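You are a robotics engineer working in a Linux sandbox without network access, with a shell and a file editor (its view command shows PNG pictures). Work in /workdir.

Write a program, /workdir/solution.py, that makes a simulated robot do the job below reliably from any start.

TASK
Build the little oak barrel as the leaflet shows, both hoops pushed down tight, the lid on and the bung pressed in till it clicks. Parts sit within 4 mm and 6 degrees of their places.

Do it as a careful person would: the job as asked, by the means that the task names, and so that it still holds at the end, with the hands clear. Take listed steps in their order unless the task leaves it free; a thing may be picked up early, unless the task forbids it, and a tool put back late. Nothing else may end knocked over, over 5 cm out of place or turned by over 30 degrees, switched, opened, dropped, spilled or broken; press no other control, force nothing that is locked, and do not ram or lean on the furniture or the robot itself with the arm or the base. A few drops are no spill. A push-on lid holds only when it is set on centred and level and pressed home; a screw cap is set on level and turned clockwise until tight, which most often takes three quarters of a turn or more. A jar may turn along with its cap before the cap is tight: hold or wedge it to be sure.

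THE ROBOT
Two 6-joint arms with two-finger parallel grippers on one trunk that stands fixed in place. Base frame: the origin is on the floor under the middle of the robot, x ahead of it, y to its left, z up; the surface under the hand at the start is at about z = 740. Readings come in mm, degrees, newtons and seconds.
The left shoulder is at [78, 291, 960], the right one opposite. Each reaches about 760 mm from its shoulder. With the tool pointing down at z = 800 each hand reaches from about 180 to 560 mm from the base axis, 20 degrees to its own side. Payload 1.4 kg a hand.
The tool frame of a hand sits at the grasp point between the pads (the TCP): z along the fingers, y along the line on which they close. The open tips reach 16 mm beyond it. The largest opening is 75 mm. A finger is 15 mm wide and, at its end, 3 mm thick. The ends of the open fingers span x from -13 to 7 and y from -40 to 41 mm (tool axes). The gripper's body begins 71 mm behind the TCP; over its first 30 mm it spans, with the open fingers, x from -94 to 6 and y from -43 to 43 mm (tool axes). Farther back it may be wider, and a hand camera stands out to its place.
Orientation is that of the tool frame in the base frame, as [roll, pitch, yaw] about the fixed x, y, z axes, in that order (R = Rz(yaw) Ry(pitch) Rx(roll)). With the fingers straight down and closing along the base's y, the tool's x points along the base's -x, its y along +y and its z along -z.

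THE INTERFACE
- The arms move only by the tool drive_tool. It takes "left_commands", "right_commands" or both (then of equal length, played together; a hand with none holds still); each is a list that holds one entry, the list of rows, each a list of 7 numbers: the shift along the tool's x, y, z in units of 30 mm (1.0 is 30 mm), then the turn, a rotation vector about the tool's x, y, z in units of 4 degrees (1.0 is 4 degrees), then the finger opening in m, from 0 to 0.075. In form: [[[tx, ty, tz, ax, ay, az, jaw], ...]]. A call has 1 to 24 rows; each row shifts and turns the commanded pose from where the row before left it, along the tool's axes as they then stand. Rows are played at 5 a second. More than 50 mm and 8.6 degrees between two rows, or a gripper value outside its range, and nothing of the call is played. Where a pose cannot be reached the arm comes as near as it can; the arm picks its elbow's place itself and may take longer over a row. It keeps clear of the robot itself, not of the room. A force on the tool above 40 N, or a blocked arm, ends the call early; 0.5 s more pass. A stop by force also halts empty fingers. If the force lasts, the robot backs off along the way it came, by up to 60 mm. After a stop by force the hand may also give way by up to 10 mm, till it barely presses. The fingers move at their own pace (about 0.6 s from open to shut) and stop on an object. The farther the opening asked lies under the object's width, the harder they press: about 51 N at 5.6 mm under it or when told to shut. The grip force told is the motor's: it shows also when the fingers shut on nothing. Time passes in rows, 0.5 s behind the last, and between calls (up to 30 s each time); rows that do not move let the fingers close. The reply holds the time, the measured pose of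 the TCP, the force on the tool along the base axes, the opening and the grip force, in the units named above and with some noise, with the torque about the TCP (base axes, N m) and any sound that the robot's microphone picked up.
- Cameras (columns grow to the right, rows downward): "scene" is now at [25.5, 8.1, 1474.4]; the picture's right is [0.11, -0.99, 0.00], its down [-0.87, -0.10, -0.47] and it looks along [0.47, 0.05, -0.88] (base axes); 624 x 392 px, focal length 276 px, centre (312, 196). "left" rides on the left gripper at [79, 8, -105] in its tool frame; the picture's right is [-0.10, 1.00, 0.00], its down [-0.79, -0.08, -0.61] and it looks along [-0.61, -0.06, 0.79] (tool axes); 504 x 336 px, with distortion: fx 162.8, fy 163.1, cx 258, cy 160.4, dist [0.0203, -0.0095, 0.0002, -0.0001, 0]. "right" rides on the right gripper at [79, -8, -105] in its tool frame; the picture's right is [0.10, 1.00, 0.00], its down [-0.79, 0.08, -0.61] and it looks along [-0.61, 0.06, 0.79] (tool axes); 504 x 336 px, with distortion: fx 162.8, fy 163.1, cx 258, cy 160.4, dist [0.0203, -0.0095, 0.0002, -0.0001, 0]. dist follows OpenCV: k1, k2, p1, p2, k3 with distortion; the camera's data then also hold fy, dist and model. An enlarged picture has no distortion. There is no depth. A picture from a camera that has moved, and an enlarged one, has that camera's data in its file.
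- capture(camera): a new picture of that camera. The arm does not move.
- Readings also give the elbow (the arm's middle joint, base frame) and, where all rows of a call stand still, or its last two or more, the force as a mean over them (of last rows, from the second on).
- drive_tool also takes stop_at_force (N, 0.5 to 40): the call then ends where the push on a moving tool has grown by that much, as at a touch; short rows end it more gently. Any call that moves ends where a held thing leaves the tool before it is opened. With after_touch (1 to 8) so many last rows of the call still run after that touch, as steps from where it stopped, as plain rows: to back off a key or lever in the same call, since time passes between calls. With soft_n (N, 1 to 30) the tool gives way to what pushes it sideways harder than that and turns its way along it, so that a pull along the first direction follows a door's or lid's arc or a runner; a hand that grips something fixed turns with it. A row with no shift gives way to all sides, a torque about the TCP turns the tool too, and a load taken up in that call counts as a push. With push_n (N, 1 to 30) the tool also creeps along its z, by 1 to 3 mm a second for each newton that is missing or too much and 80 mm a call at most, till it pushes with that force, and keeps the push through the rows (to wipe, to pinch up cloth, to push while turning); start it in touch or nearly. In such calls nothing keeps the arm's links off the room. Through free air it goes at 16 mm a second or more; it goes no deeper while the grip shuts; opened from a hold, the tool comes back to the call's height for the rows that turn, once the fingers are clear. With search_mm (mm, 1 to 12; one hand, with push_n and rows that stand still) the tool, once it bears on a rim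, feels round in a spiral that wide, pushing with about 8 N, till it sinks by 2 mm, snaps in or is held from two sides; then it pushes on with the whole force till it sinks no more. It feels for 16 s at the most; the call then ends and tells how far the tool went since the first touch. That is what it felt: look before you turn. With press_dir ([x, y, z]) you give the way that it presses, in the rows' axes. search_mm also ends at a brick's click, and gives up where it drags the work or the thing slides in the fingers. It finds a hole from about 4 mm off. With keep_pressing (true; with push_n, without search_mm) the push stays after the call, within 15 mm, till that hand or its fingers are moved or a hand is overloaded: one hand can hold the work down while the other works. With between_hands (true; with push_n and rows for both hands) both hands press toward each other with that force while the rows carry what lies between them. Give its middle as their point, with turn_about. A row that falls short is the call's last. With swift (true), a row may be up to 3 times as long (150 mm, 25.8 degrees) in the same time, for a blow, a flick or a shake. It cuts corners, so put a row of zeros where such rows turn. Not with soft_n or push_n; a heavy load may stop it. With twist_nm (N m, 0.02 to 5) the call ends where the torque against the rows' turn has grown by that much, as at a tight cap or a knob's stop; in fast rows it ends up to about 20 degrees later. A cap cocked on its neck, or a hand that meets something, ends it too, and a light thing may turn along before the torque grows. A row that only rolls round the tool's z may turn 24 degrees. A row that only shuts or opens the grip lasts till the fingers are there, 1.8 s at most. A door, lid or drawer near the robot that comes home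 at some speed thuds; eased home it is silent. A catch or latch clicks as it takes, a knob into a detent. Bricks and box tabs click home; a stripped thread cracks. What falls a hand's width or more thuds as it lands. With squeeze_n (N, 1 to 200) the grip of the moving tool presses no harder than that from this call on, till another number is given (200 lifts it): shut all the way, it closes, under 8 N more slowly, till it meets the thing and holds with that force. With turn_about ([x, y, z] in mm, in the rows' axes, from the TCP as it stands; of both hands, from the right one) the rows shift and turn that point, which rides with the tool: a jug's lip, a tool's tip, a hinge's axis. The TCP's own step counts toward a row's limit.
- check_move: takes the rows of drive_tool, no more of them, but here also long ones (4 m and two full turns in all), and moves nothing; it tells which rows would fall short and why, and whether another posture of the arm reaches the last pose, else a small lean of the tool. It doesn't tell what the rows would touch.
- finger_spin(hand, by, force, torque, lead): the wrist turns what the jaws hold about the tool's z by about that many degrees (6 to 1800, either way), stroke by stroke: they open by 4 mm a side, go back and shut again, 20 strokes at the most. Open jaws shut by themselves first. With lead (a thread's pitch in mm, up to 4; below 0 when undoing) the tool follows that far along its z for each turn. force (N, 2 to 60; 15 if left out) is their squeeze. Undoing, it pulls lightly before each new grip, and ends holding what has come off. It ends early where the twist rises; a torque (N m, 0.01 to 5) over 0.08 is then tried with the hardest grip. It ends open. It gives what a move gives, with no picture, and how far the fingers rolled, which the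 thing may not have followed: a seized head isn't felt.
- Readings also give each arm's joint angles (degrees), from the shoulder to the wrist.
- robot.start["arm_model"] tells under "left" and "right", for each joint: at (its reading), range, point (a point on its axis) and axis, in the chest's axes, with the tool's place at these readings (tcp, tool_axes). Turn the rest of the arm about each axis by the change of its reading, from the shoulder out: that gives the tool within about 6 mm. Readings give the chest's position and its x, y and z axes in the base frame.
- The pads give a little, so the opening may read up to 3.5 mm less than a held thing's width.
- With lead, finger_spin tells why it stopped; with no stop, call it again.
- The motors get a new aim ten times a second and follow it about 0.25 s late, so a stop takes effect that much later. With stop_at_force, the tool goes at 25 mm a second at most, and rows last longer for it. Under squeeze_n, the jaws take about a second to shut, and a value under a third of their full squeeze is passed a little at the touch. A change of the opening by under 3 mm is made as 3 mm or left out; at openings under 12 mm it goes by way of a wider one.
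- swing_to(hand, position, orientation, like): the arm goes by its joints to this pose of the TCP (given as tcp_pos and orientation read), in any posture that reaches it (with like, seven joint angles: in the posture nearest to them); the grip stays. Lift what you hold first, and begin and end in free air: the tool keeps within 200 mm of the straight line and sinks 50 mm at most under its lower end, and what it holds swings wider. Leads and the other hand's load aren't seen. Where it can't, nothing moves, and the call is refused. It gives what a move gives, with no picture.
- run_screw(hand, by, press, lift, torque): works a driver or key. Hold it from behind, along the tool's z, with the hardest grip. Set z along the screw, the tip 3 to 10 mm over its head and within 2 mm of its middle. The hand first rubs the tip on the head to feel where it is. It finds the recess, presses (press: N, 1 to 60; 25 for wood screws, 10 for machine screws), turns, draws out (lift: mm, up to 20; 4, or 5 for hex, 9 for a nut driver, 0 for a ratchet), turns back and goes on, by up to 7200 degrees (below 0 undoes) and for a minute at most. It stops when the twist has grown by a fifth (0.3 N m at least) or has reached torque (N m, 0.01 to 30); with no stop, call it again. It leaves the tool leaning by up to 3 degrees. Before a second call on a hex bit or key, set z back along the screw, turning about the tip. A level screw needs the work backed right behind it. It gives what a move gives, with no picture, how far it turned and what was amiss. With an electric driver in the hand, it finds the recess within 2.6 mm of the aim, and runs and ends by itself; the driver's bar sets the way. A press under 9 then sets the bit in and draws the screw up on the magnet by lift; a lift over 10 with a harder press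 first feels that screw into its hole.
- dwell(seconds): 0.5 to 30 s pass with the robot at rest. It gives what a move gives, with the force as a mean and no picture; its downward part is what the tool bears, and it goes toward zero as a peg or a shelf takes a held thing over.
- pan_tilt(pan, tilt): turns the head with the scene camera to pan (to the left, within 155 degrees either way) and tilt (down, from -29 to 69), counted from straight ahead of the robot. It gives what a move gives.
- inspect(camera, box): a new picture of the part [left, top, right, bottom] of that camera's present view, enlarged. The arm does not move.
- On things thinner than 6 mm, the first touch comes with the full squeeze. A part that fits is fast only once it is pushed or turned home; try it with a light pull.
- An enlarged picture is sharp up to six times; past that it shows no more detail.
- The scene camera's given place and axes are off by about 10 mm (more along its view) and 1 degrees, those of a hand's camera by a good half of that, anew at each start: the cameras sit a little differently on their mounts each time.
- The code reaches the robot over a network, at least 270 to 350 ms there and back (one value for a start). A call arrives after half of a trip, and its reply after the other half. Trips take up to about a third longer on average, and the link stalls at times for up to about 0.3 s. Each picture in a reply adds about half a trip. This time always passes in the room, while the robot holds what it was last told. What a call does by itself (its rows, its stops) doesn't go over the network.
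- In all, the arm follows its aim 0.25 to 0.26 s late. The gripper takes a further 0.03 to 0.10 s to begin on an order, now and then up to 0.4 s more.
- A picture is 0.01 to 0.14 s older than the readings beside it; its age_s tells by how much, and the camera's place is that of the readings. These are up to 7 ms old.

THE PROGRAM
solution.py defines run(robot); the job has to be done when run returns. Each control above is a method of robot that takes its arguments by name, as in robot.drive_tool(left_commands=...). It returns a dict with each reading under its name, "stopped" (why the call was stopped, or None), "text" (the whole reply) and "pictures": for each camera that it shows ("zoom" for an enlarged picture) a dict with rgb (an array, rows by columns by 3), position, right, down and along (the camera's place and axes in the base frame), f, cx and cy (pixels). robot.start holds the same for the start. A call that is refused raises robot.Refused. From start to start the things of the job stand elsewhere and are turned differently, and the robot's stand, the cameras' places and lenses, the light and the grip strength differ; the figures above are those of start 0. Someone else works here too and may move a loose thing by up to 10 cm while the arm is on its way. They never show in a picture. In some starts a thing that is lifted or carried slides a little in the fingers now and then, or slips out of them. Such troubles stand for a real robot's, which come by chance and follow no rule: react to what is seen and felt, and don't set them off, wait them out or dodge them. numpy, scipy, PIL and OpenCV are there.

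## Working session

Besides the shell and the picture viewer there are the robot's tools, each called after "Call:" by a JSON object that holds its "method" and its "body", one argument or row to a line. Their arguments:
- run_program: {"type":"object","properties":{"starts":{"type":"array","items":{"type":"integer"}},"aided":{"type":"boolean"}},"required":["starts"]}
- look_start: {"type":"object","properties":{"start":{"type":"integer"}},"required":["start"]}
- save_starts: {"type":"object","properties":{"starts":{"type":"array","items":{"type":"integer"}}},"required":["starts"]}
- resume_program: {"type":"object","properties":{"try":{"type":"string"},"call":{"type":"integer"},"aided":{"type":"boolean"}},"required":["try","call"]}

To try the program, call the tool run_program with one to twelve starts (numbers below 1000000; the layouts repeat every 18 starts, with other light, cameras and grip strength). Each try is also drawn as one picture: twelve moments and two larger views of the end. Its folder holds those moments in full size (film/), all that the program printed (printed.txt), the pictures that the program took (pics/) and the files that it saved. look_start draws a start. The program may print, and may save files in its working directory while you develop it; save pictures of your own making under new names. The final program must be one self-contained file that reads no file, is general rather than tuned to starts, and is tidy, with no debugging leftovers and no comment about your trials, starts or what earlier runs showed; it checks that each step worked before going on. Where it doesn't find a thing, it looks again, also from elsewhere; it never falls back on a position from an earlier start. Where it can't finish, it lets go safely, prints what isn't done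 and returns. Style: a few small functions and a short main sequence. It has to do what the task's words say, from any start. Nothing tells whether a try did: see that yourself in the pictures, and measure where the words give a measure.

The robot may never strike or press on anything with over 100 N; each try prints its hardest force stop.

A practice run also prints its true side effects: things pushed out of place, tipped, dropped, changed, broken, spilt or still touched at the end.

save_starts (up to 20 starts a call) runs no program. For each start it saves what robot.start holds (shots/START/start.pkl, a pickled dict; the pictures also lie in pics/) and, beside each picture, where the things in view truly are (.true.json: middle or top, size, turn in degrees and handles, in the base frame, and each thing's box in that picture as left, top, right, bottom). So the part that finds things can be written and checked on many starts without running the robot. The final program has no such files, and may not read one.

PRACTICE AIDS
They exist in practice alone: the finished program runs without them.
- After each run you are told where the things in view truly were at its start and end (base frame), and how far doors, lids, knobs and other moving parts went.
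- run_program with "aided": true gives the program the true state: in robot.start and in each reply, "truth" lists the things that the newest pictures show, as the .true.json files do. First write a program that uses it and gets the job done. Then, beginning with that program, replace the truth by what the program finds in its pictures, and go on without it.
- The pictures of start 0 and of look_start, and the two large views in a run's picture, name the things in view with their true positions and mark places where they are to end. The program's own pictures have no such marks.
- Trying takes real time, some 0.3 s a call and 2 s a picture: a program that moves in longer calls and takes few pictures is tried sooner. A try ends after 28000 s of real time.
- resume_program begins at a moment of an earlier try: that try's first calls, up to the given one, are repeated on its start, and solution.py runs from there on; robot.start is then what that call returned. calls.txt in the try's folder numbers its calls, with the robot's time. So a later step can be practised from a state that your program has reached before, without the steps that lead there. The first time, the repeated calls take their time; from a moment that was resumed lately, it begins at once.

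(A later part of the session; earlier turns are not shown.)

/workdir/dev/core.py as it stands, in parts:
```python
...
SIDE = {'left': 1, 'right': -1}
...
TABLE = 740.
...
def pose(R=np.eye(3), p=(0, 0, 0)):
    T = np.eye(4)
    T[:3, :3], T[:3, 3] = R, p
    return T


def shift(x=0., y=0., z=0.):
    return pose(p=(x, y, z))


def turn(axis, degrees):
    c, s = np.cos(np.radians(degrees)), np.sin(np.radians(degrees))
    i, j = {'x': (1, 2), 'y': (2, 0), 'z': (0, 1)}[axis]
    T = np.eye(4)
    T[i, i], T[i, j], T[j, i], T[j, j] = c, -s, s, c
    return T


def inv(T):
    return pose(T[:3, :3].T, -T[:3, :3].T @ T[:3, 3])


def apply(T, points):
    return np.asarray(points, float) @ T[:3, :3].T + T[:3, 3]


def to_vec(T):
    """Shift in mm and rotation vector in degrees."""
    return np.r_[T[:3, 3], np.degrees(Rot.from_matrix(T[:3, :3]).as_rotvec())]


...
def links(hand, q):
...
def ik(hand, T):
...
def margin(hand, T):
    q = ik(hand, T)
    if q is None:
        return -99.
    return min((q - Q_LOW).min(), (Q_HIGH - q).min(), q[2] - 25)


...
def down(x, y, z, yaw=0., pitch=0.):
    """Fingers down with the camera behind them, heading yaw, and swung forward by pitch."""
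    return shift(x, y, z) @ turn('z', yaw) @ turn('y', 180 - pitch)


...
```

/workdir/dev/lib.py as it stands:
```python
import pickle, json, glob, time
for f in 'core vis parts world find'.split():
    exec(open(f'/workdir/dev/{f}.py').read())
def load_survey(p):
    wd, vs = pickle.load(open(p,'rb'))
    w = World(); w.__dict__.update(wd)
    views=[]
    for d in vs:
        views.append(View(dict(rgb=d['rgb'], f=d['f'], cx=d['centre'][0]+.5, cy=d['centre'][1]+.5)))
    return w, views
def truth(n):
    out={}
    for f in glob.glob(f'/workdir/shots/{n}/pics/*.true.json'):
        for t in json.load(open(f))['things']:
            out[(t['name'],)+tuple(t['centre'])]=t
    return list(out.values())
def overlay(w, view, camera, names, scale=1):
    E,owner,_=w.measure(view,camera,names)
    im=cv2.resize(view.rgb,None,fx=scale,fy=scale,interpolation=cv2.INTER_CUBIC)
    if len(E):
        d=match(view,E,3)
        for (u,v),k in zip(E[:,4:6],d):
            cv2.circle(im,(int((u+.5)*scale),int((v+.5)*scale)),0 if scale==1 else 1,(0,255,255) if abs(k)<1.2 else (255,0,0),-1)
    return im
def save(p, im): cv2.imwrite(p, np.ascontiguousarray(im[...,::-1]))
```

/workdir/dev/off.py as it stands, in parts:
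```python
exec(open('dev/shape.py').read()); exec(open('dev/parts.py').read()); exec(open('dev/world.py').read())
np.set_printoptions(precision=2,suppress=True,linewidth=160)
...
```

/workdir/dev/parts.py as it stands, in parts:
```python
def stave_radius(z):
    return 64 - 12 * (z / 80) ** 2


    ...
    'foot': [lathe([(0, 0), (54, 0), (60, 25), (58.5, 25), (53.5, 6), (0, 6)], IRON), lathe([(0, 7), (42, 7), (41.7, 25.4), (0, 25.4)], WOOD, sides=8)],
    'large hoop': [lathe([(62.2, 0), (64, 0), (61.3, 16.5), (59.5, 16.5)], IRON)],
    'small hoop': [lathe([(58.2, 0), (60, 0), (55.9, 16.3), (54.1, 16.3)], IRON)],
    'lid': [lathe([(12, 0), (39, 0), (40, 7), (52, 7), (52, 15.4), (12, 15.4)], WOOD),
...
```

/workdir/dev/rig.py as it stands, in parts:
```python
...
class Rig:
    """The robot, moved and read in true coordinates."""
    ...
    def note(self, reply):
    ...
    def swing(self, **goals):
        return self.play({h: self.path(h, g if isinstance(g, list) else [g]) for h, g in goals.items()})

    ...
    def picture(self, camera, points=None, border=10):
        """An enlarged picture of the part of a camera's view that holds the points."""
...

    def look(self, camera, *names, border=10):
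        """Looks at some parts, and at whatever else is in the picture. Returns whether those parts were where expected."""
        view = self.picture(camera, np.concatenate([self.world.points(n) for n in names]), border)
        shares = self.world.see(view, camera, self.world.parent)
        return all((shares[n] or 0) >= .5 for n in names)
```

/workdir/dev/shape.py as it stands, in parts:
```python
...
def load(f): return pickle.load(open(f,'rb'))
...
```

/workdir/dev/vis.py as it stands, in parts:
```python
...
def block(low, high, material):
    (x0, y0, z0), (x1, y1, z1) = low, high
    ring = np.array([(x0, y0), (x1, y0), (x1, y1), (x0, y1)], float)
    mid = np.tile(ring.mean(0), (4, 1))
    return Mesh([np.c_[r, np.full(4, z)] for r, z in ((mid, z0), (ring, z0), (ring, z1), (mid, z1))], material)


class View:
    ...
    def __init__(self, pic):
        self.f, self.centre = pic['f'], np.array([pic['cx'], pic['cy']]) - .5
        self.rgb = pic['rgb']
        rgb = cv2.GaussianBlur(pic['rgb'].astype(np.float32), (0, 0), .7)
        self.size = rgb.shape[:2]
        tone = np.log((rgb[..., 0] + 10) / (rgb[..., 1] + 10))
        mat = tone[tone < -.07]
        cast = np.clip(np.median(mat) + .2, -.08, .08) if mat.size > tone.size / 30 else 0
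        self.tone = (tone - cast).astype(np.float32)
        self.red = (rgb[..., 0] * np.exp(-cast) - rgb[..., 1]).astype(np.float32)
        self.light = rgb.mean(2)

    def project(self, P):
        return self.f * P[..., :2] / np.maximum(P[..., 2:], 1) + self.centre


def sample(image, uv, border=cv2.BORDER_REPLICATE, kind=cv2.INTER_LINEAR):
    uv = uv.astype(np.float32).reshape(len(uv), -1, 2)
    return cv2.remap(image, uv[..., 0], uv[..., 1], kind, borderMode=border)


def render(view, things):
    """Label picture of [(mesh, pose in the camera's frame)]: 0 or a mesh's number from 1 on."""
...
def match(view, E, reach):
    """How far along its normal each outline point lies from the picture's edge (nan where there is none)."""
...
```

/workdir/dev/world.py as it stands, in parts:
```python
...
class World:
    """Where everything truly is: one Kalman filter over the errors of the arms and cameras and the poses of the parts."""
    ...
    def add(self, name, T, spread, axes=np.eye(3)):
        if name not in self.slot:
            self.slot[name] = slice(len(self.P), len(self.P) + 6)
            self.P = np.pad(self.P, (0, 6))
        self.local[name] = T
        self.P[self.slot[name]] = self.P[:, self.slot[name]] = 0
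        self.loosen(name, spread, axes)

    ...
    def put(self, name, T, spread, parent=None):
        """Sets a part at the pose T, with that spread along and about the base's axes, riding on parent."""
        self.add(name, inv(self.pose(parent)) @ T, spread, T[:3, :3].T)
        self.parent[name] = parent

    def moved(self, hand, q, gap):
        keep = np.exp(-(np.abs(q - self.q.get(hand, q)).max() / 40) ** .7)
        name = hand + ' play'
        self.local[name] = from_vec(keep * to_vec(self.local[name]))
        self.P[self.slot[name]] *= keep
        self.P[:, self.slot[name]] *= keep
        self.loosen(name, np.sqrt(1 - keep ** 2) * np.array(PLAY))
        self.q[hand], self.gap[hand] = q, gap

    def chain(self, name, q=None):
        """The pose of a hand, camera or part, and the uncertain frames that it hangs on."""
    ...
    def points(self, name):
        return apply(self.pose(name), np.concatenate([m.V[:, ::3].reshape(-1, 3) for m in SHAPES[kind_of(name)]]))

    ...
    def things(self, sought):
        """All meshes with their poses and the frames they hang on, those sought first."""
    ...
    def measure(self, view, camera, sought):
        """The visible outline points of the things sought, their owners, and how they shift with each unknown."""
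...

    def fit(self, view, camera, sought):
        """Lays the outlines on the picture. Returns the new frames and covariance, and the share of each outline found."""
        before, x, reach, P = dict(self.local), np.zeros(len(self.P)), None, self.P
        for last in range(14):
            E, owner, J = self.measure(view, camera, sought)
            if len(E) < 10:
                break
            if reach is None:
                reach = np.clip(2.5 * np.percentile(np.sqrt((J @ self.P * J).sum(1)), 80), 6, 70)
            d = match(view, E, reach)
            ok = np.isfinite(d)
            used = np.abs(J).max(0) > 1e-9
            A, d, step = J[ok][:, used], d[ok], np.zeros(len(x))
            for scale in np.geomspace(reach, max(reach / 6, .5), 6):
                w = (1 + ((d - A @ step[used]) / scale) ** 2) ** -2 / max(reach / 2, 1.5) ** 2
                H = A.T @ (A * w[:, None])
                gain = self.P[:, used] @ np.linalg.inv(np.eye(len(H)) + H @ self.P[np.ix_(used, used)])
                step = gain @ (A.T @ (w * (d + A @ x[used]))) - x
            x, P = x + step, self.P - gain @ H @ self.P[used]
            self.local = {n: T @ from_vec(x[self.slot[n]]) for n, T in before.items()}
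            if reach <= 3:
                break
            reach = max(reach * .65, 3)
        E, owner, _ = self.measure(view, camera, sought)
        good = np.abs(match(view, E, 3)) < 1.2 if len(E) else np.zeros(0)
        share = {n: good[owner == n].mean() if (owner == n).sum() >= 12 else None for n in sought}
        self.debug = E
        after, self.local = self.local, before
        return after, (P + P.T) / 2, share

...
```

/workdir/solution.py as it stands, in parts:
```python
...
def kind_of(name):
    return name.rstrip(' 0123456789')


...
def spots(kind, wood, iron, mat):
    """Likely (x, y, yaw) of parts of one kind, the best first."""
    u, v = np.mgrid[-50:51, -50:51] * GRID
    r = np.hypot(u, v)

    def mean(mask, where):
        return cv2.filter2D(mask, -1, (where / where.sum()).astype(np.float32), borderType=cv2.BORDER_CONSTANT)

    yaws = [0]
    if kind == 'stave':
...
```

View /workdir/pics/a.png

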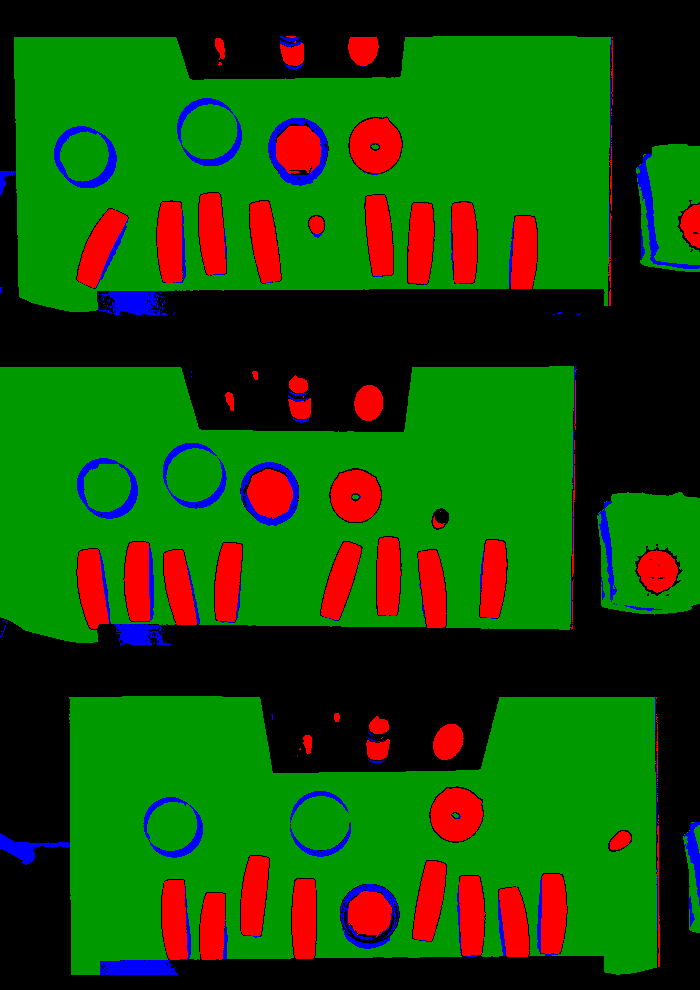

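```bash
cd /workdir/dev; cat > t3.py <<'E'
exec(open('lib.py').read())
w,views=load_survey(f'../runs/009_start10/survey.pkl')
for v in views:
    uv=v.project(apply(inv(w.pose('scene')),(415,-184,760))); print(uv,v.size)
v=views[2]; u,vv=v.project(apply(inv(w.pose('scene')),(415,-184,760))).astype(int)
print(v.rgb[vv-12:vv+16:3,u], v.tone[vv-12:vv+16:3,u].round(2))
save('../pics/a.png',v.rgb)
E
python3 t3.py
```

```text
[101.50516236 177.90229375] (392, 624)
[819.54139322 178.69496201] (392, 624)
[459.89598293 178.29740592] (392, 624)
[[111 138 109]
 [109 117  82]
 [255 219 153]
 [255 218 151]
 [239 199 132]
 [245 208 140]
 [255 219 153]
 [246 204 137]
 [245 203 137]
 [162 125  73]] [-0.2  -0.05  0.14  0.15  0.16  0.15  0.15  0.17  0.17  0.24]
```

View /workdir/pics/a.png

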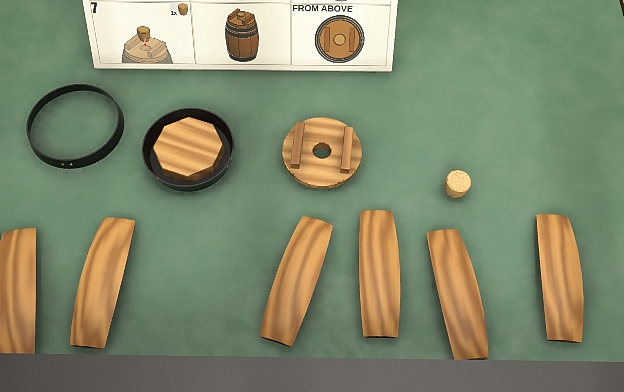

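```bash
cd /workdir/dev; python3 - <<'E'
import re
s=open('vis.py').read()
s=s.replace("""        tone = np.log((rgb[..., 0] + 10) / (rgb[..., 1] + 10))
""","""        r, g, b = np.moveaxis(np.log(rgb + 10), 2, 0)
        tone = r - g + (g - b) / 2 * np.clip((rgb[..., 0] - 190) / 40, 0, 1)
""")
open('vis.py','w').write(s)
s=open('world.py').read()
s=s.replace("def fit(self, view, camera, sought):","def fit(self, view, camera, sought, reach=None):")
s=s.replace("before, x, reach, P = dict(self.local), np.zeros(len(self.P)), None, self.P","before, x, P = dict(self.local), np.zeros(len(self.P)), self.P")
s=s.replace("        self.debug = E\n","")
open('world.py','w').write(s)
E
cat > find.py <<'E'

GRID, CORNER = 2., np.array([130., -700.])
PARTS = ['foot', 'lid', 'large hoop', 'small hoop', *(f'stave {i}' for i in range(8)), 'bung']


def kind_of(name):
    return name.rstrip(' 0123456789')


def resting(kind, x, y, yaw):
    T = shift(x, y, TABLE) @ turn('z', yaw)
    return T @ shift(z=11.4) @ turn('y', -90) if kind == 'stave' else T


def top_view(world, views):
    """Masks of wood, iron and mat as seen from above, from pictures of the head camera, without the things already known."""
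    x, y = np.meshgrid(CORNER[0] + GRID * np.arange(330), CORNER[1] + GRID * np.arange(700), indexing='ij')
    C = inv(world.pose('scene'))
    c = apply(C, np.stack([x, y, 0 * x + TABLE + 14], -1))
    tone, light = np.zeros((2, *x.shape), np.float32)
    for view in views:
        uv = view.project(c)
        inside = ((uv > 0) & (uv < np.array(view.size[::-1]) - 1)).all(-1)
        mat_light = np.median(view.light[view.tone < -.1]) if (view.tone < -.1).any() else 100
        known = cv2.dilate(render(view, [(m, C @ T) for _, m, T, _ in world.things([])]), np.ones((5, 5))) > 0
        tone[inside] = sample(np.where(known, np.float32(-.2), view.tone), uv)[inside]
        light[inside] = sample(np.where(known, np.float32(1), view.light / mat_light), uv)[inside]
    wood, iron = (tone > .17) & (light > .3), (light > 0) & (light < .55) & (tone < .17)
    mat = (tone < -.08) & ~iron
    _, labels, stats, _ = cv2.connectedComponentsWithStats(mat.astype(np.uint8))
    largest = (labels == np.argmax(np.r_[0, stats[1:, 4]])).astype(np.uint8)
    table = cv2.morphologyEx(largest, cv2.MORPH_CLOSE, np.ones((75, 75))) > 0
    return [(m & table).astype(np.float32) for m in (wood, iron, mat)]


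def spots(kind, wood, iron, mat):
    """Likely (x, y, yaw) of parts of one kind, the best first."""
    u, v = np.mgrid[-50:51, -50:51] * GRID
    r = np.hypot(u, v)

    def mean(mask, where):
        return cv2.filter2D(mask, -1, (where / where.sum()).astype(np.float32), borderType=cv2.BORDER_CONSTANT)

    yaws = [0]
    if kind == 'stave':
        yaws, scores = range(-90, 90, 6), []
        for a in np.radians(yaws):
            along, across = np.abs(u * np.cos(a) + v * np.sin(a)), np.abs(v * np.cos(a) - u * np.sin(a))
            body = np.maximum(along - 80, across - .383 * stave_radius(np.minimum(along, 80)))
            scores.append(mean(wood, body < -1) * mean(1 - wood, (body > 1) & (body < 8)))
    elif kind == 'foot':
        scores = [mean(wood, r < 38) * mean(1 - wood - mat, (r > 48) & (r < 57))]
    elif kind == 'lid':
        scores = [mean(wood, (r > 16) & (r < 50)) * mean(1 - wood, (r > 56) & (r < 64))]
    elif kind == 'bung':
        scores = [mean(wood, r < 13) * mean(1 - wood, (r > 24) & (r < 32))]
    else:
        scores = [np.minimum(1.3 * mean(iron, (r > 55) & (r < 64)), 1) * mean(mat, r < 44) * (.5 + .5 * mean(mat, (r > 72) & (r < 80)))]
    score, best = np.max(scores, 0), np.argmax(scores, 0)
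    out = []
    while score.max() > .35 and len(out) < 3:
        i, j = np.unravel_index(score.argmax(), score.shape)
        out.append((*(CORNER + GRID * np.array([i, j])), yaws[best[i, j]]))
        cv2.circle(score, (int(j), int(i)), 18, 0, -1)
    return out


def nearest_view(world, views, point):
    c = apply(inv(world.pose('scene')), point)
    return min(views, key=lambda v: np.abs(v.project(c) / v.size[::-1] - .5).max())


def find(world, views, name):
    """Looks for a part on the table in pictures of the head camera, and enters it if it is there."""
    kind, tries = kind_of(name), []
    for x, y, yaw in spots(kind, *top_view(world, views)):
        view = nearest_view(world, views, (x, y, TABLE))
        for extra in (0, 15, 30) if kind == 'foot' else (0,):
            world.put(name, resting(kind, x, y, yaw + extra), [30, 30, .5, *([1, .3] if kind == 'stave' else [.2, .2]), 8])
            local, P, share = world.fit(view, 'scene', [name], 10)
            tries.append((share[name] or 0, local, P))
        if kind == 'stave' and tries[-1][0] >= .5:
            break
    share, local, P = max(tries, key=lambda t: t[0], default=(0, 0, 0))
    if share < .5:
        world.parent.pop(name, None)
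        return False
    world.local, world.P = local, P
    return share


def batten_yaw(world, view, camera):
    """How far the lid's battens are turned from where they were thought to be."""
    T, light = inv(world.pose(camera)) @ world.pose('lid'), np.log(view.light + 10)
    x, y = np.meshgrid(np.add.outer([-37.5, -26.9, 26.9, 37.5], [-1.2, 1.2]), np.linspace(-28, 28, 20), indexing='ij')
    lines = np.stack([x, y, 0 * x + 29.6], -1)

    def contrast(yaw):
        seen = sample(light, view.project(apply(T @ turn('z', yaw), lines)))
        return np.abs((seen[::2] - seen[1::2]).mean(1)).sum()
    return max(np.arange(-90, 90, 1.), key=contrast)
E
cat > t2.py <<'E'
exec(open('lib.py').read())
ims=[]
for n in (7,10,15):
    w,views=load_survey(f'../runs/009_start{n}/survey.pkl')
    t=time.time()
    print(n,[(t_['name'][:7],*map(int,t_['centre'][:2]),t_['yaw']) for t_ in truth(n)])
    for name in PARTS:
        s=find(w,views,name)
        if name=='lid' and s:
            w.local['lid']=w.local['lid']@turn('z',batten_yaw(w,nearest_view(w,views,w.pose('lid')[:3,3]),'scene'))
        print(name,round(s,2),end='; ')
    print()
    for name in w.parent:
        T=w.pose(name); a=T[:3,2] if 'stave' in name else T[:3,0]
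        print(name,T[:3,3].round(),round(np.degrees(np.arctan2(a[1],a[0]))),end='; ')
    print(time.time()-t)
    ims.append(np.hstack([overlay(w,v,'scene',list(w.parent)) for v in (views[1],views[0])]))
save('../pics/a.png',np.vstack(ims))
E
python3 t2.py
```

```text
7 [('barrel ', 460, 101, 88.0), ('oak sta', 297, -58, -147.0), ('oak sta', 281, -140, -155.0), ('oak sta', 282, -227, -172.0), ('oak sta', 255, -346, 151.0), ('oak sta', 286, 171, -144.0), ('oak sta', 302, 275, -144.0), ('oak sta', 286, 358, 121.0), ('oak sta', 274, 498, 138.0), ('large h', 503, 280, 150.0), ('small h', 456, 530, -68.0), ('barrel ', 473, -51, 114.0), ('cork bu', 313, 66, 28.0)]
foot 0.74; lid 0.88; large hoop 0.93; small hoop 0.91; stave 0 1.0; stave 1 1.0; stave 2 0.99; stave 3 1.0; stave 4 1.0; stave 5 1.0; stave 6 1.0; stave 7 0.83; bung 0.95; 
foot [479. 101. 740.] -1; lid [491. -50. 740.] -66; large hoop [523. 283. 740.] 0; small hoop [474. 534. 740.] 0; stave 0 [315. -59. 751.] -174; stave 1 [ 300. -230.  751.] -178; stave 2 [302. 359. 751.] -179; stave 3 [319. 275. 751.] -176; stave 4 [303. 170. 751.] -171; stave 5 [ 299. -142.  751.] 177; stave 6 [289. 501. 751.] 155; stave 7 [ 273. -349.  751.] 177; bung [330.  65. 740.] 0; 6.207615375518799
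10 [('barrel ', 453, 155, -108.0), ('oak sta', 283, 11, -169.0), ('oak sta', 293, -87, -152.0), ('oak sta', 268, -178, -166.0), ('oak sta', 291, -304, 150.0), ('oak sta', 277, 241, -158.0), ('oak sta', 261, 339, -136.0), ('oak sta', 275, 423, 122.0), ('oak sta', 259, 515, 172.0), ('large h', 493, 312, -180.0), ('small h', 464, 490, 175.0), ('barrel ', 455, -18, -95.0), ('cork bu', 407, -190, 13.0), ('barrel ', 688, 94, -89.0)]
foot 0.8; lid 0.91; large hoop 0.93; small hoop 0.9; stave 0 1.0; stave 1 1.0; stave 2 0.96; stave 3 1.0; stave 4 0.99; stave 5 0.86; stave 6 1.0; stave 7 0.93; bung 0.87; 
foot [465. 155. 740.] 26; lid [475. -17. 740.] 85; large hoop [508. 314. 740.] 0; small hoop [481. 494. 740.] 0; stave 0 [293.  10. 751.] 162; stave 1 [302. -87. 751.] 179; stave 2 [ 276. -179.  751.] -173; stave 3 [288. 242. 751.] 175; stave 4 [ 298. -304.  751.] 175; stave 5 [273. 341. 751.] -169; stave 6 [289. 426. 751.] -179; stave 7 [273. 519. 751.] -172; bung [ 415. -192.  740.] 0; 6.4301698207855225
15 [('barrel ', 273, -37, -7.0), ('oak sta', 304, -159, -163.0), ('oak sta', 273, -242, -151.0), ('oak sta', 248, -328, -167.0), ('oak sta', 275, -406, 152.0), ('oak sta', 270, 93, -154.0), ('oak sta', 317, 193, -154.0), ('oak sta', 244, 277, 118.0), ('oak sta', 271, 354, 166.0), ('large h', 462, 59, 163.0), ('small h', 459, 360, -85.0), ('barrel ', 474, -214, -110.0), ('cork bu', 414, -536, 64.0), ('barrel ', 666, -55, -90.0)]
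foot 0.82; lid 0.87; large hoop 0.91; small hoop 0.93; stave 0 1.0; stave 1 1.0; stave 2 1.0; stave 3 1.0; stave 4 1.0; stave 5 0.99; stave 6 0.8; stave 7 0.77; bung 0.9; 
foot [283. -36. 740.] -6; lid [ 484. -207.  740.] 70; large hoop [475.  64. 740.] 0; small hoop [469. 367. 740.] 0; stave 0 [280.  96. 751.] 180; stave 1 [ 316. -158.  751.] 170; stave 2 [327. 197. 751.] 174; stave 3 [ 286. -242.  751.] -179; stave 4 [ 289. -406.  751.] 178; stave 5 [279. 359. 751.] -177; stave 6 [ 261. -328.  751.] -173; stave 7 [252. 281. 751.] 178; bung [ 430. -537.  740.] 0; 6.301089525222778
```

```bash
cd /workdir/dev; cat h1.py h2.py; cat e3.py; cat ../runs/009_start7/calls.txt | cut -c1-200
```

```text
exec(open('dev/core.py').read())
np.set_printoptions(precision=0,suppress=True,linewidth=150)
# stave frame: barrel axis frame with z=0 at the belly
def edge_grip(end): return shift(62,0,0)@turn('y',-90)@turn('z',0 if end>0 else 180)
def face_grip(ch): return shift(50.5,0,68)@turn('y',-13.7)@turn('x',180)@turn('z',90*ch)
print(edge_grip(1).round(2),face_grip(1).round(2))
for ch in (1,-1):
  for end in (1,-1):
    best=[]
    for x in (250,300,350,400):
      for y in (-100,-50,0,50,100):
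        for z in (870,920,970):
          for az in range(0,360,20):
            for th in range(-15,91,15):
                S=shift(x,y,z)@turn('z',az)@turn('y',-th)@shift(-55)
                m=margin('left',S@edge_grip(end))
                if m<10: continue
                m2=margin('right',S@face_grip(ch))
                best.append((min(m,m2),x,y,z,az,th,ik('left',S@edge_grip(end)),ik('right',S@face_grip(ch))))
    best.sort(key=lambda b:-b[0])
    print('ch',ch,'end',end)
    for b in best[:3]+[b for b in best if b[3]==870][:2]: print('  ',round(b[0]),*b[1:])
exec(open('dev/core.py').read())
def face_grip(ch,tilt): return shift(50.5,0,68)@turn('y',-13.7)@turn('x',180)@turn('z',90*ch)@turn('y',-tilt)
print(face_grip(-1,20).round(2))
for tilt in (20,30):
 for x in (280,330,380,430,480):
  print('tilt',tilt,'x',x)
  for y in (-100,0,50,100,150):
    s=''
    for ch in(1,-1):
      for az in np.arange(-22.5,220,11.25):
        m=min(margin('right',shift(x,y,825+dz)@turn('z',az)@face_grip(ch,tilt)) for dz in (0,40))
        s+='.' if m<0 else str(min(9,int(m/2)))
      s+=' | '
    print('%5d'%y,s)

def run(robot):
    rig = Rig(robot)
    rig.swing(left=down(300, 380, 960), right=down(400, -280, 960, 0, 0))
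    rig.note(robot.pan_tilt(pan=0, tilt=62))
    rig.headpic = robot.capture(camera='scene')['pictures']['scene']
    T = down(370, 90, 960, 70, 80)
    for i, roll in enumerate((0, 45, 90, 135, -45, -90)):
        A = T @ shift(-44) @ turn('z', roll) @ shift(44)
        if margin('right', A) < 1: print('no', roll, ik('right', A)); continue
        rig.swing(right=A)
        save(f'side{i}', head_zoom(rig, apply(A, (-15, 0, -40)), 4), rig)
1 4.9 s drive_tool
2 6.3 s pan_tilt
3 6.7 s capture
4 7.2 s inspect
5 7.8 s inspect
6 8.3 s inspect
```

View /workdir/runs/009_start7/film.png

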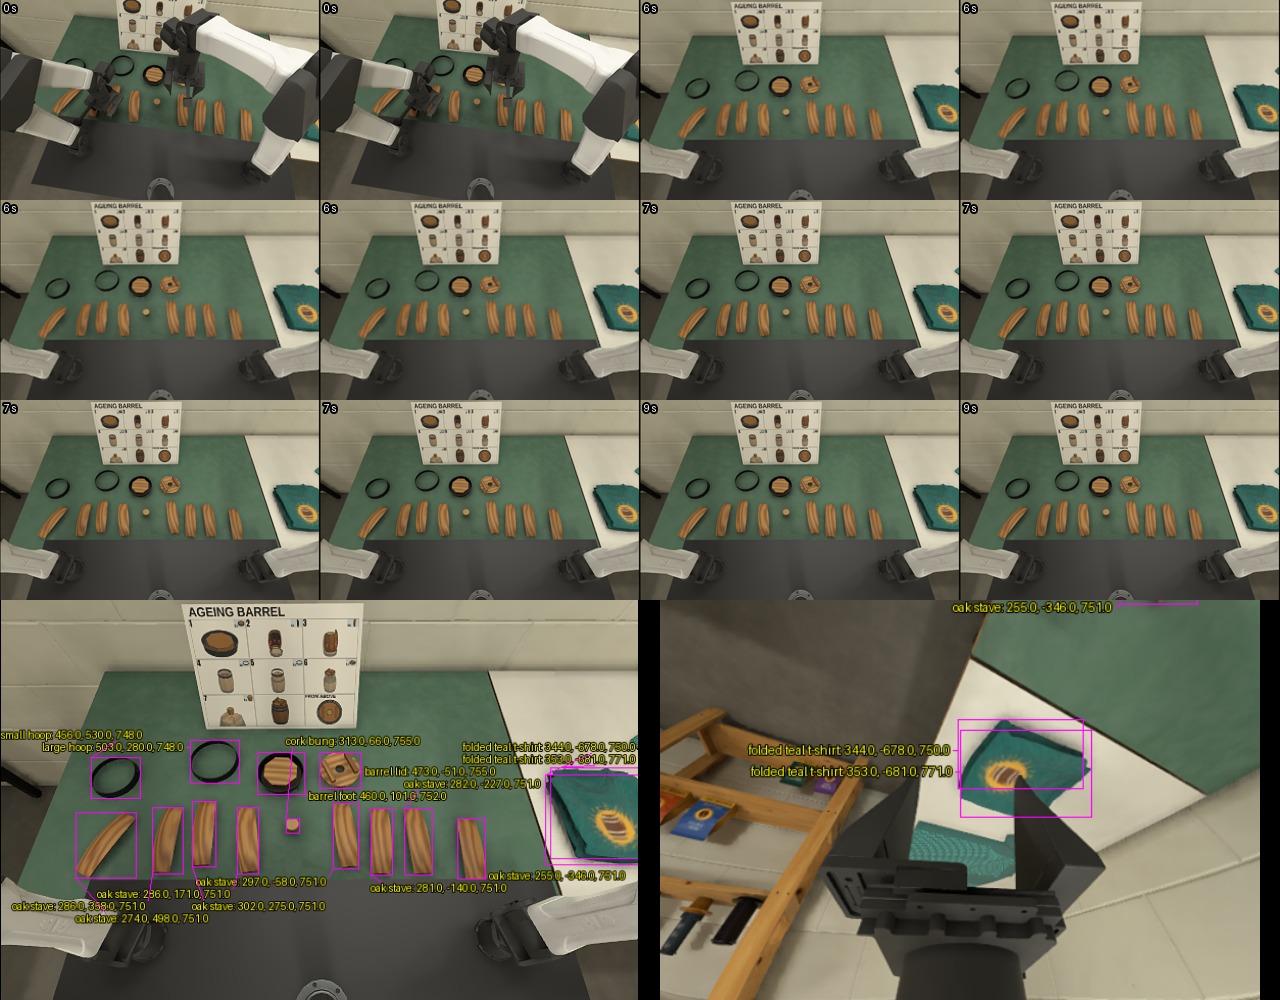

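```bash
cd /workdir; cat > dev/h3.py <<'E'
exec(open('dev/core.py').read())
np.set_printoptions(precision=0,suppress=True,linewidth=150)
def face_grip(ch,tilt): return shift(49.2-53,0,72)@turn('y',-14.5)@turn('x',180)@turn('z',90*ch)@turn('y',-tilt)@shift(5.5)
print(face_grip(-1,20).round(2))
for tilt in (20,):
 for x in (300,330,360,390):
    print('x',x)
    for ch in(1,-1):
      s=''
      for az in np.arange(-45,226,22.5):
        Ts=[shift(x,0,827+dz)@turn('z',az)@shift(53+dr)@face_grip(ch,tilt) for dz,dr in ((0,0),(30,5),(30,25))]
        m=min(margin('right',T) for T in Ts)
        s+='%5.0f:%-3.0f'%(az,max(m,-9))
      print(ch,s)
for az,ch in((22.5,1),(22.5,-1),(67.5,1),(67.5,-1),(112.5,-1),(157.5,-1)):
    print(az,ch,ik('right',shift(330,0,857)@turn('z',az)@shift(58)@face_grip(ch,20)))
E
python3 dev/h3.py
```

```text
[[ 0.  1.  0. -3.]
 [ 1. -0. -0.  5.]
 [-0.  0. -1. 70.]
 [ 0.  0.  0.  1.]]
x 300
1   -45:43   -22:48     0:47    22:42    45:31    68:8     90:-9   112:-9   135:-9   158:-9   180:-9   202:-6   225:0  
-1   -45:-9   -22:-9     0:-9    22:-5    45:18    68:38    90:45   112:48   135:46   158:40   180:29   202:17   225:6  
x 330
1   -45:43   -22:46     0:45    22:39    45:28    68:5     90:-9   112:-9   135:-9   158:-9   180:-9   202:-8   225:-1 
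-1   -45:-9   -22:-9     0:-9    22:-2    45:22    68:37    90:43   112:46   135:44   158:37   180:26   202:13   225:2  
x 360
1   -45:42   -22:44     0:42    22:35    45:25    68:2     90:-9   112:-9   135:-9   158:-9   180:-9   202:-9   225:-3 
-1   -45:-9   -22:-9     0:-9    22:2     45:25    68:35    90:42   112:44   135:42   158:34   180:22   202:9    225:-3 
x 390
1   -45:40   -22:41     0:38    22:30    45:19    68:-1    90:-9   112:-9   135:-9   158:-9   180:-9   202:-9   225:-5 
-1   -45:-9   -22:-9     0:-9    22:5     45:22    68:33    90:39   112:42   135:38   158:30   180:18   202:4    225:-8 
22.5 1 [ 45.  25.  88.  47.  77. -68.]
22.5 -1 [ 50.  34.  73.  70. 114. 119.]
67.5 1 [  46.   33.   75.   67.   66. -113.]
67.5 -1 [ 51.  26.  86.  49. 105.  74.]
112.5 -1 [51. 20. 94. 41. 87. 32.]
157.5 -1 [ 49.  20.  93.  51.  71. -14.]
```

```bash
cd /workdir; cat > dev/hull.py <<'E'

def beads(a, b, r, n):
    return np.c_[np.linspace(a, b, n), np.full(n, r)]


def moved_balls(T, B):
    return np.c_[apply(T, B[:, :3]), B[:, 3]]


HAND = np.concatenate([*(beads((x, -35, -86), (x, 35, -86), 22, 3) for x in (-76, -44, -12)), beads((-44, 0, -110), (-44, 0, -166), 38, 3),
                       beads((0, 0, -150), (60, 0, -140), 22, 3), beads((90, -12, -120), (90, 12, -120), 32, 2)])


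def hull(hand, T, gap=20, q=None):
    q = ik(hand, T) if q is None else q
    sh, el, wr, palm, tool = links(hand, q)
    F = np.concatenate([np.r_[beads((1, s * (gap / 2 + 2), 11), (0, s * (gap / 2 + 8), -60), 7, 6), beads((-12, s * (gap / 2 + 3), 0), (-55, s * (gap / 2 + 14), -55), 12, 5)] for s in (1, -1)])
    return np.r_[moved_balls(tool, np.r_[F, HAND]), beads(wr[:3, 3], palm[:3, 3], 45, 3), beads(apply(el, (-60, 0, 0)), wr[:3, 3], 45, 7), beads(sh[:3, 3], el[:3, 3], 50, 6)]


def gap_between(A, B):
    return (np.linalg.norm(A[:, None, :3] - B[:, :3], axis=2) - A[:, None, 3] - B[:, 3]).min()


def from_barrel(A, x=330, y=0, r=75, top=908):
    d = np.c_[np.hypot(A[:, 0] - x, A[:, 1] - y) - r, A[:, 2] - top]
    return (np.linalg.norm(np.maximum(d, 0), axis=1) + np.minimum(d.max(1), 0) - A[:, 3]).min()


STAVE_BALLS = np.concatenate([beads((-6, y, -72), (6, y, 0), 12, 5).tolist() + beads((6, y, 0), (-6, y, 72), 12, 5).tolist() for y in (-12, 12)])
E
cat > dev/h4.py <<'E'
exec(open('dev/core.py').read());exec(open('dev/hull.py').read())
from scipy.optimize import minimize
np.set_printoptions(precision=0,suppress=True,linewidth=150)
def face_grip(ch,tilt=20): return shift(49.2-53,0,72)@turn('y',-14.5)@turn('x',180)@turn('z',90*ch)@turn('y',-tilt)@shift(5.5)
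def edge_grip(end): return shift(9,0,0)@turn('y',-90)@turn('z',0 if end>0 else 180)
def ev(p,ch,end,show=False):
    S=shift(*p[:3])@turn('z',p[3])@turn('y',-p[4])@turn('x',p[5])
    L,R=S@edge_grip(end),S@face_grip(ch)
    m=min(margin('left',L),margin('right',R),margin('right',S@shift(-12,0,50)@face_grip(ch)),margin('left',L@shift(z=-40)))
    if m<-50: return -100
    A,B=hull('left',L,50),hull('right',R,35); st=moved_balls(S,STAVE_BALLS)
    c=[gap_between(A,B),min(from_barrel(A),from_barrel(B),from_barrel(st)),min((X[:,2]-X[:,3]).min() for X in (A,B,st))-775, 540-max((X[:,0]+X[:,3]).max() for X in (A,B))]
    if show: print('ch',ch,'end',end,p,'m',round(m),np.array(c),ik('left',L),ik('right',R))
    return min(m,c[0],c[1]/1.5,c[2]/1.5,c[3])
rng=np.random.default_rng(0)
for ch in (-1,1):
  for end in (-1,1):
    c=[np.array([rng.uniform(250,420),rng.uniform(0,200),rng.uniform(880,1020),rng.uniform(0,180),rng.uniform(0,90),rng.uniform(-30,30)]) for _ in range(3000)]
    c.sort(key=lambda p:-ev(p,ch,end))
    for p in c[:3]:
        r=minimize(lambda p:-ev(p,ch,end),p,method='Nelder-Mead',options=dict(maxfev=500,initial_simplex=np.r_[[p],p+np.diag([20,20,20,10,10,10])]))
        ev(r.x,ch,end,True)
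E
time python3 dev/h4.py
```

```text
ch -1 end -1 [ 309.  149. 1001.  121.   35.   -1.] m 32 [ 29.  98. 135. 103.] [ 15. -29. 133.  31.  55. -30.] [42. 25. 73. 43. 51. 35.]
ch -1 end -1 [ 417.  131. 1014.  120.   41.  -23.] m 44 [ 29. 109. 135.  50.] [ 16.  -4. 109.  35.  58. -56.] [33. 17. 95.  6. 54. 43.]
ch -1 end -1 [ 320.   71. 1015.  105.   40.   -6.] m 42 [ 29.  49. 135. 139.] [ 29. -13. 117.  36.  56. -40.] [ 35.  -2. 109.  22.  57.  48.]
ch -1 end 1 [345. 167. 944. 108.  41. -30.] m 40 [ 48.  60. 102. 139.] [ -5.   0. 132.  34.  43.  78.] [ 53.   8. 129. -30.  88.  57.]
ch -1 end 1 [284. 169. 910.  98.  36. -31.] m 34 [ 48.  51.  65. 180.] [ -9.   4. 141.  37.  36.  57.] [ 71.   7. 135. -29. 116.  63.]
ch -1 end 1 [361. 172. 981. 115.  40. -41.] m 40 [ 48.  60. 135. 129.] [ -5.  -5. 129.  34.  44.  78.] [ 53.   7. 128. -34.  89.  51.]
ch 1 end -1 [161.  50. 920.  62.  32.  14.] m 29 [ 29.  62.  68. 238.] [ 40. -11. 138.  35.  34. -55.] [ 62. -28. 145.  14.  57. -85.]
ch 1 end -1 [ 127.   40. 1006.   78.   44.  -27.] m 33 [ 29.  94. 135. 300.] [ 67. -33. 129.  44.  65. -53.] [108. -33. 138.  23. 121. -78.]
ch 1 end -1 [282. 137. 928.  76.  56. -14.] m 19 [ 29.  35.  95. 158.] [ 24.  -6. 122.  58.  56. -93.] [ 61.  -0. 149. -37.  70. -99.]
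ch 1 end 1 [260. 147. 881.  71.  49. -27.] m 26 [ 48.  40.  44. 153.] [  5.  14. 128.  50.  50.  44.] [ 80.  10. 143. -35. 104. -92.]
ch 1 end 1 [202. 106. 898.  74.  43. -39.] m 33 [ 48.  50.  61. 218.] [ 15.   0. 142.  39.  43.  49.] [ 96.   4. 142. -16. 126. -85.]
ch 1 end 1 [193. 160. 877.  76.  50. -34.] m 29 [ 48.  71.  43. 233.] [  3.  -3. 146.  45.  51.  42.] [ 95.  16. 142. -39. 119. -89.]
real	0m17.090s
user	0m16.107s
sys	0m0.110s
```

```bash
cd /workdir; python3 - <<'E'
s=open('dev/h4.py').read().split('rng=')[0]
exec(s)
for p in ([330,140,950,105,40,-10],[330,140,950,100,45,-10],[350,150,940,100,45,-10],[330,150,930,95,45,-10]): ev(np.array(p,float),-1,-1,True)
rng=np.random.default_rng(0)
def f(p): return -ev(p,1,-1)+max(0,280-p[0])
c=[np.array([rng.uniform(280,420),rng.uniform(0,200),rng.uniform(880,1020),rng.uniform(0,120),rng.uniform(0,90),rng.uniform(-30,30)]) for _ in range(4000)]
c.sort(key=f)
for p in c[:5]:
    r=minimize(f,p,method='Nelder-Mead',options=dict(maxfev=900,initial_simplex=np.r_[[p],p+np.diag([20,20,20,10,10,10])]))
    ev(r.x,1,-1,True)
E
```

```text
ch -1 end -1 [330. 140. 950. 105.  40. -10.] m 42 [ 29.  65. 103. 140.] [ 14. -13. 130.  33.  48. -59.] [ 44.   8. 115.  -2.  67.  55.]
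ch -1 end -1 [330. 140. 950. 100.  45. -10.] m 34 [ 29.  60. 107. 152.] [ 16.  -9. 124.  42.  50. -66.] [ 44.   6. 124. -13.  70.  62.]
ch -1 end -1 [350. 150. 940. 100.  45. -10.] m 34 [ 29.  53.  97. 132.] [ 13.  -4. 122.  42.  49. -70.] [ 43.  11. 120. -14.  69.  61.]
ch -1 end -1 [330. 150. 930.  95.  45. -10.] m 32 [ 29.  42.  87. 160.] [ 13.  -5. 124.  44.  48. -76.] [ 48.   8. 127. -19.  77.  66.]
ch 1 end -1 [283. 115. 927.  72.  53. -12.] m 20 [ 29.  29.  92. 152.] [ 26.  -3. 119.  57.  54. -92.] [ 59.  -6. 149. -29.  70. -98.]
ch 1 end -1 [280. 154. 926.  79.  58. -16.] m 18 [ 29.  28.  96. 165.] [ 22.  -9. 124.  58.  59. -94.] [ 62.   5. 148. -43.  69. -99.]
ch 1 end -1 [328. 125. 934.  75.  60. -18.] m 17 [ 29.  26. 106. 108.] [ 25.   4. 110.  61.  60. -97.] [  54.    4.  149.  -45.   67. -101.]
ch 1 end -1 [333. 140. 956.  86.  67. -22.] m 15 [ 29.  24. 135. 121.] [ 26.   1. 106.  63.  69. -88.] [  49.   11.  147.  -57.   55. -102.]
ch 1 end -1 [304. 145. 945.  81.  64. -16.] m 16 [ 29.  25. 121. 145.] [ 26.  -3. 114.  62.  66. -87.] [  53.    7.  149.  -52.   58. -100.]
```

```bash
cd /workdir/dev; python3 - <<'E'
s=open('rig.py').read()
i=s.index("    def look(")
s=s[:i]+'''    def look(self, camera, *names, border=10):
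        """Looks at some parts (or with none, at the whole view) and updates all that is in the picture. Returns the share found of the first."""
        view = self.picture(camera, np.concatenate([self.world.points(n) for n in names]) if names else None, border)
        empty = [h for h in SIDE if h not in self.world.parent.values()]
        shares = self.world.see(view, camera, [*self.world.parent, *empty])
        return shares[names[0]] or 0 if names else 0
'''
open('rig.py','w').write(s)
s=open('world.py').read()
s=s.replace('''    def moved(self''','''    def attach(self, name, parent):
        """Lets a part ride on another thing from now on, keeping what is known of where it is."""
        (T, old), (N, new) = self.chain(name), self.chain(parent)
        rows = np.zeros((6, len(self.P)))
        for sign, frames in ((1, old), (-1, new)):
            for frame, F in frames:
                D = inv(T) @ F
                R, lever = D[:3, :3], np.radians(np.cross(D[:3, 3], D[:3, :3].T).T)
                rows[:, self.slot[frame]] += sign * np.block([[R, lever], [0 * R, R]])
        self.P[self.slot[name]] = rows @ self.P
        self.P[:, self.slot[name]] = self.P @ rows.T
        self.local[name], self.parent[name] = inv(N) @ T, parent

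    def moved(self''')
open('world.py','w').write(s)
E
cat > dbg.py <<'E'

import pickle, time
np.set_printoptions(precision=1, suppress=True, linewidth=170)


class Counted:
    def __init__(self, robot, n=0):
        self._r, self.n, self.start, self.Refused = robot, n, robot.start, robot.Refused

    def __getattr__(self, k):
        f = getattr(self._r, k)
        def g(*a, **kw):
            self.n += 1
            self.last = f(*a, **kw)
            return self.last
        return g


def overlay(w, view, camera, names):
    E, owner, _ = w.measure(view, camera, names)
    im = view.rgb.copy()
    if len(E):
        for (u, v), k in zip(E[:, 4:6], match(view, E, 3)):
            cv2.circle(im, (int(u + .5), int(v + .5)), 0, (0, 255, 255) if abs(k) < 1.2 else (255, 0, 0), -1)
    return im


_see = World.see
CUR = {}


def see(self, view, camera, sought, *a, **kw):
    n = CUR['rig'].robot.n
    if CUR.get('keep'):
        pickle.dump((self.__dict__, dict(rgb=view.rgb, f=view.f, cx=view.centre[0] + .5, cy=view.centre[1] + .5), camera, list(sought)), open(f'see{n:03d}.pkl', 'wb'))
    C0 = inv(self.pose(camera))
    before = {k: C0 @ self.pose(k) for k in sought}
    shares = _see(self, view, camera, sought, *a, **kw)
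    C1 = inv(self.pose(camera))
    out = []
    for k, v in shares.items():
        if v is not None:
            d = to_vec(inv(before[k]) @ C1 @ self.pose(k))
            out.append(f"{k.replace('stave ', 's').replace(' hoop', '')} {v:.2f}/{np.linalg.norm(d[:3]):.1f}/{np.linalg.norm(d[3:]):.1f}")
    log(f'  [{n}] {camera}:', ', '.join(out))
    cv2.imwrite(f'o{n:03d}.jpg', overlay(self, view, camera, list(sought))[..., ::-1], [cv2.IMWRITE_JPEG_QUALITY, 92])
    return shares


World.see = see


def log(*a):
    with open('log.txt', 'a') as f:
        print(*a, file=f)


def dump(rig, tag):
    d = {k: v for k, v in rig.__dict__.items() if k not in ('robot', 'world')}
    pickle.dump((rig.robot.n, d, rig.world.__dict__), open(f'ck_{tag}.pkl', 'wb'))
    log(f'checkpoint {tag} at call {rig.robot.n}')


def begin(robot, path=None):
    if path is None:
        rig = Rig(Counted(robot))
    else:
        n, d, wd = pickle.load(open(path, 'rb'))
        rig = Rig.__new__(Rig)
        rig.__dict__.update(d)
        rig.world = World()
        rig.world.__dict__.update(wd)
        rig.robot = Counted(robot, n)
    CUR['rig'] = rig
    return rig


def state(rig, tag, *hands):
    r = rig.reply
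    for h in hands:
        log(f'{tag} [{rig.robot.n}] {h} at', rig.world.pose(h)[:3, 3], 'F', r[h + '_force'], 'gap', r[h + '_finger_gap'], 'grip', r[h + '_grasp_force'], r['stopped'] or '')
E
cat > job.py <<'E'

MIRROR = np.diag([1., -1, 1, 1])
OTHER = {'left': 'right', 'right': 'left'}
EDGE_GRIP = shift(9) @ turn('y', -90) @ turn('z', 180)


def mirrored(T, side):
    return T if side > 0 else MIRROR @ T @ MIRROR


def face_grip(way):
    """The hand on the top end of a stave, a finger on each face."""
    return shift(-3.8, 0, 72) @ turn('y', -14.5) @ turn('x', 180) @ turn('z', 90 * way) @ turn('y', -20) @ shift(5.5)


def park(rig):
    w = rig.world
    rig.swing(**{h: [shift(z=max(0, 940 - w.pose(h)[2, 3])) @ w.pose(h), down(150, 560 * s, 990, 70 * s, 10)] for h, s in SIDE.items()})


def survey(rig):
    w = rig.world
    park(rig)
    rig.note(rig.robot.pan_tilt(pan=0, tilt=62))
    rig.picture('scene')
    views = [rig.picture('scene', [(x, y + d, 750) for x in (160, 720) for d in (-200, 200)], 0) for y in (-430, 430, 0)]
    for name in PARTS:
        find(w, views, name)
    w.local['lid'] = w.local['lid'] @ turn('z', batten_yaw(w, nearest_view(w, views, w.pose('lid')[:3, 3]), 'scene'))


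def calibrate(rig):
    for jaw, spot in ((75, (330, 330, 920, 0, 0)), (14, (380, 170, 880, -30, 15)), (75, (300, 400, 870, 35, -10))):
        rig.jaw = {h: jaw for h in SIDE}
        rig.swing(**{h: mirrored(down(*spot), s) for h, s in SIDE.items()})
        for h in SIDE:
            rig.look(h + ' camera')
E
cat > e5.py <<'E'

def run(robot):
    rig = begin(robot)
    CUR['keep'] = True
    survey(rig)
    calibrate(rig)
    for name in rig.world.parent: log(name, rig.world.pose(name)[:3, 3])
    dump(rig, 'cal')
E
cat > mk.sh <<'E'
#!/bin/bash
cd /workdir/dev; cat core.py vis.py parts.py world.py find.py rig.py job.py dbg.py $1 > ../solution.py; python3 -c "import ast;ast.parse(open('../solution.py').read())"
E
chmod +x mk.sh; ./mk.sh e5.py
```

```text
(no output)
```

Call:
{"method": "run_program", "body": {
  "starts": [4]
}}

```text
start 4: the program ran to its end; ended at 26 s after 15 calls; force stops 0; side effects: none; picture: runs/010_start4/film.png
truly, at the start (base frame, mm): barrel foot middle [315.0, -60.0, 752.0], turned 85.0 degrees; oak stave middle [338.0, -186.0, 751.0], turned -159.0 degrees; oak stave middle [300.0, -300.0, 751.0], turned -148.0 degrees; oak stave middle [310.0, -375.0, 751.0], turned -177.0 degrees; oak stave middle [384.0, -485.0, 751.0], turned 165.0 degrees; oak stave middle [309.0, 51.0, 751.0], turned -148.0 degrees; oak stave middle [362.0, 138.0, 751.0], turned -148.0 degrees; oak stave middle [338.0, 224.0, 751.0], turned 126.0 degrees; oak stave middle [327.0, 335.0, 751.0], turned 147.0 degrees; large hoop middle [534.0, 145.0, 748.0], turned -170.0 degrees; small hoop middle [541.0, 346.0, 748.0], turned 26.0 degrees; barrel lid middle [538.0, -135.0, 755.0], turned -42.0 degrees; cork bung middle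 [617.0, -365.0, 755.0], turned -24.0 degrees
truly, at the end (base frame, mm): barrel foot middle [315.0, -60.0, 752.0], turned 85.0 degrees; oak stave middle [338.0, -186.0, 751.0], turned -159.0 degrees; oak stave middle [300.0, -300.0, 751.0], turned -148.0 degrees; oak stave middle [310.0, -375.0, 751.0], turned -177.0 degrees; oak stave middle [384.0, -485.0, 751.0], turned 165.0 degrees; oak stave middle [309.0, 51.0, 751.0], turned -148.0 degrees; oak stave middle [362.0, 138.0, 751.0], turned -148.0 degrees; oak stave middle [338.0, 224.0, 751.0], turned 126.0 degrees; oak stave middle [327.0, 335.0, 751.0], turned 147.0 degrees; large hoop middle [534.0, 145.0, 748.0], turned -170.0 degrees; small hoop middle [541.0, 346.0, 748.0], turned 26.0 degrees; barrel lid middle [538.0, -135.0, 755.0], turned -42.0 degrees; cork bung middle [617.0, -365.0, 755.0], turned -24.0 degrees
```

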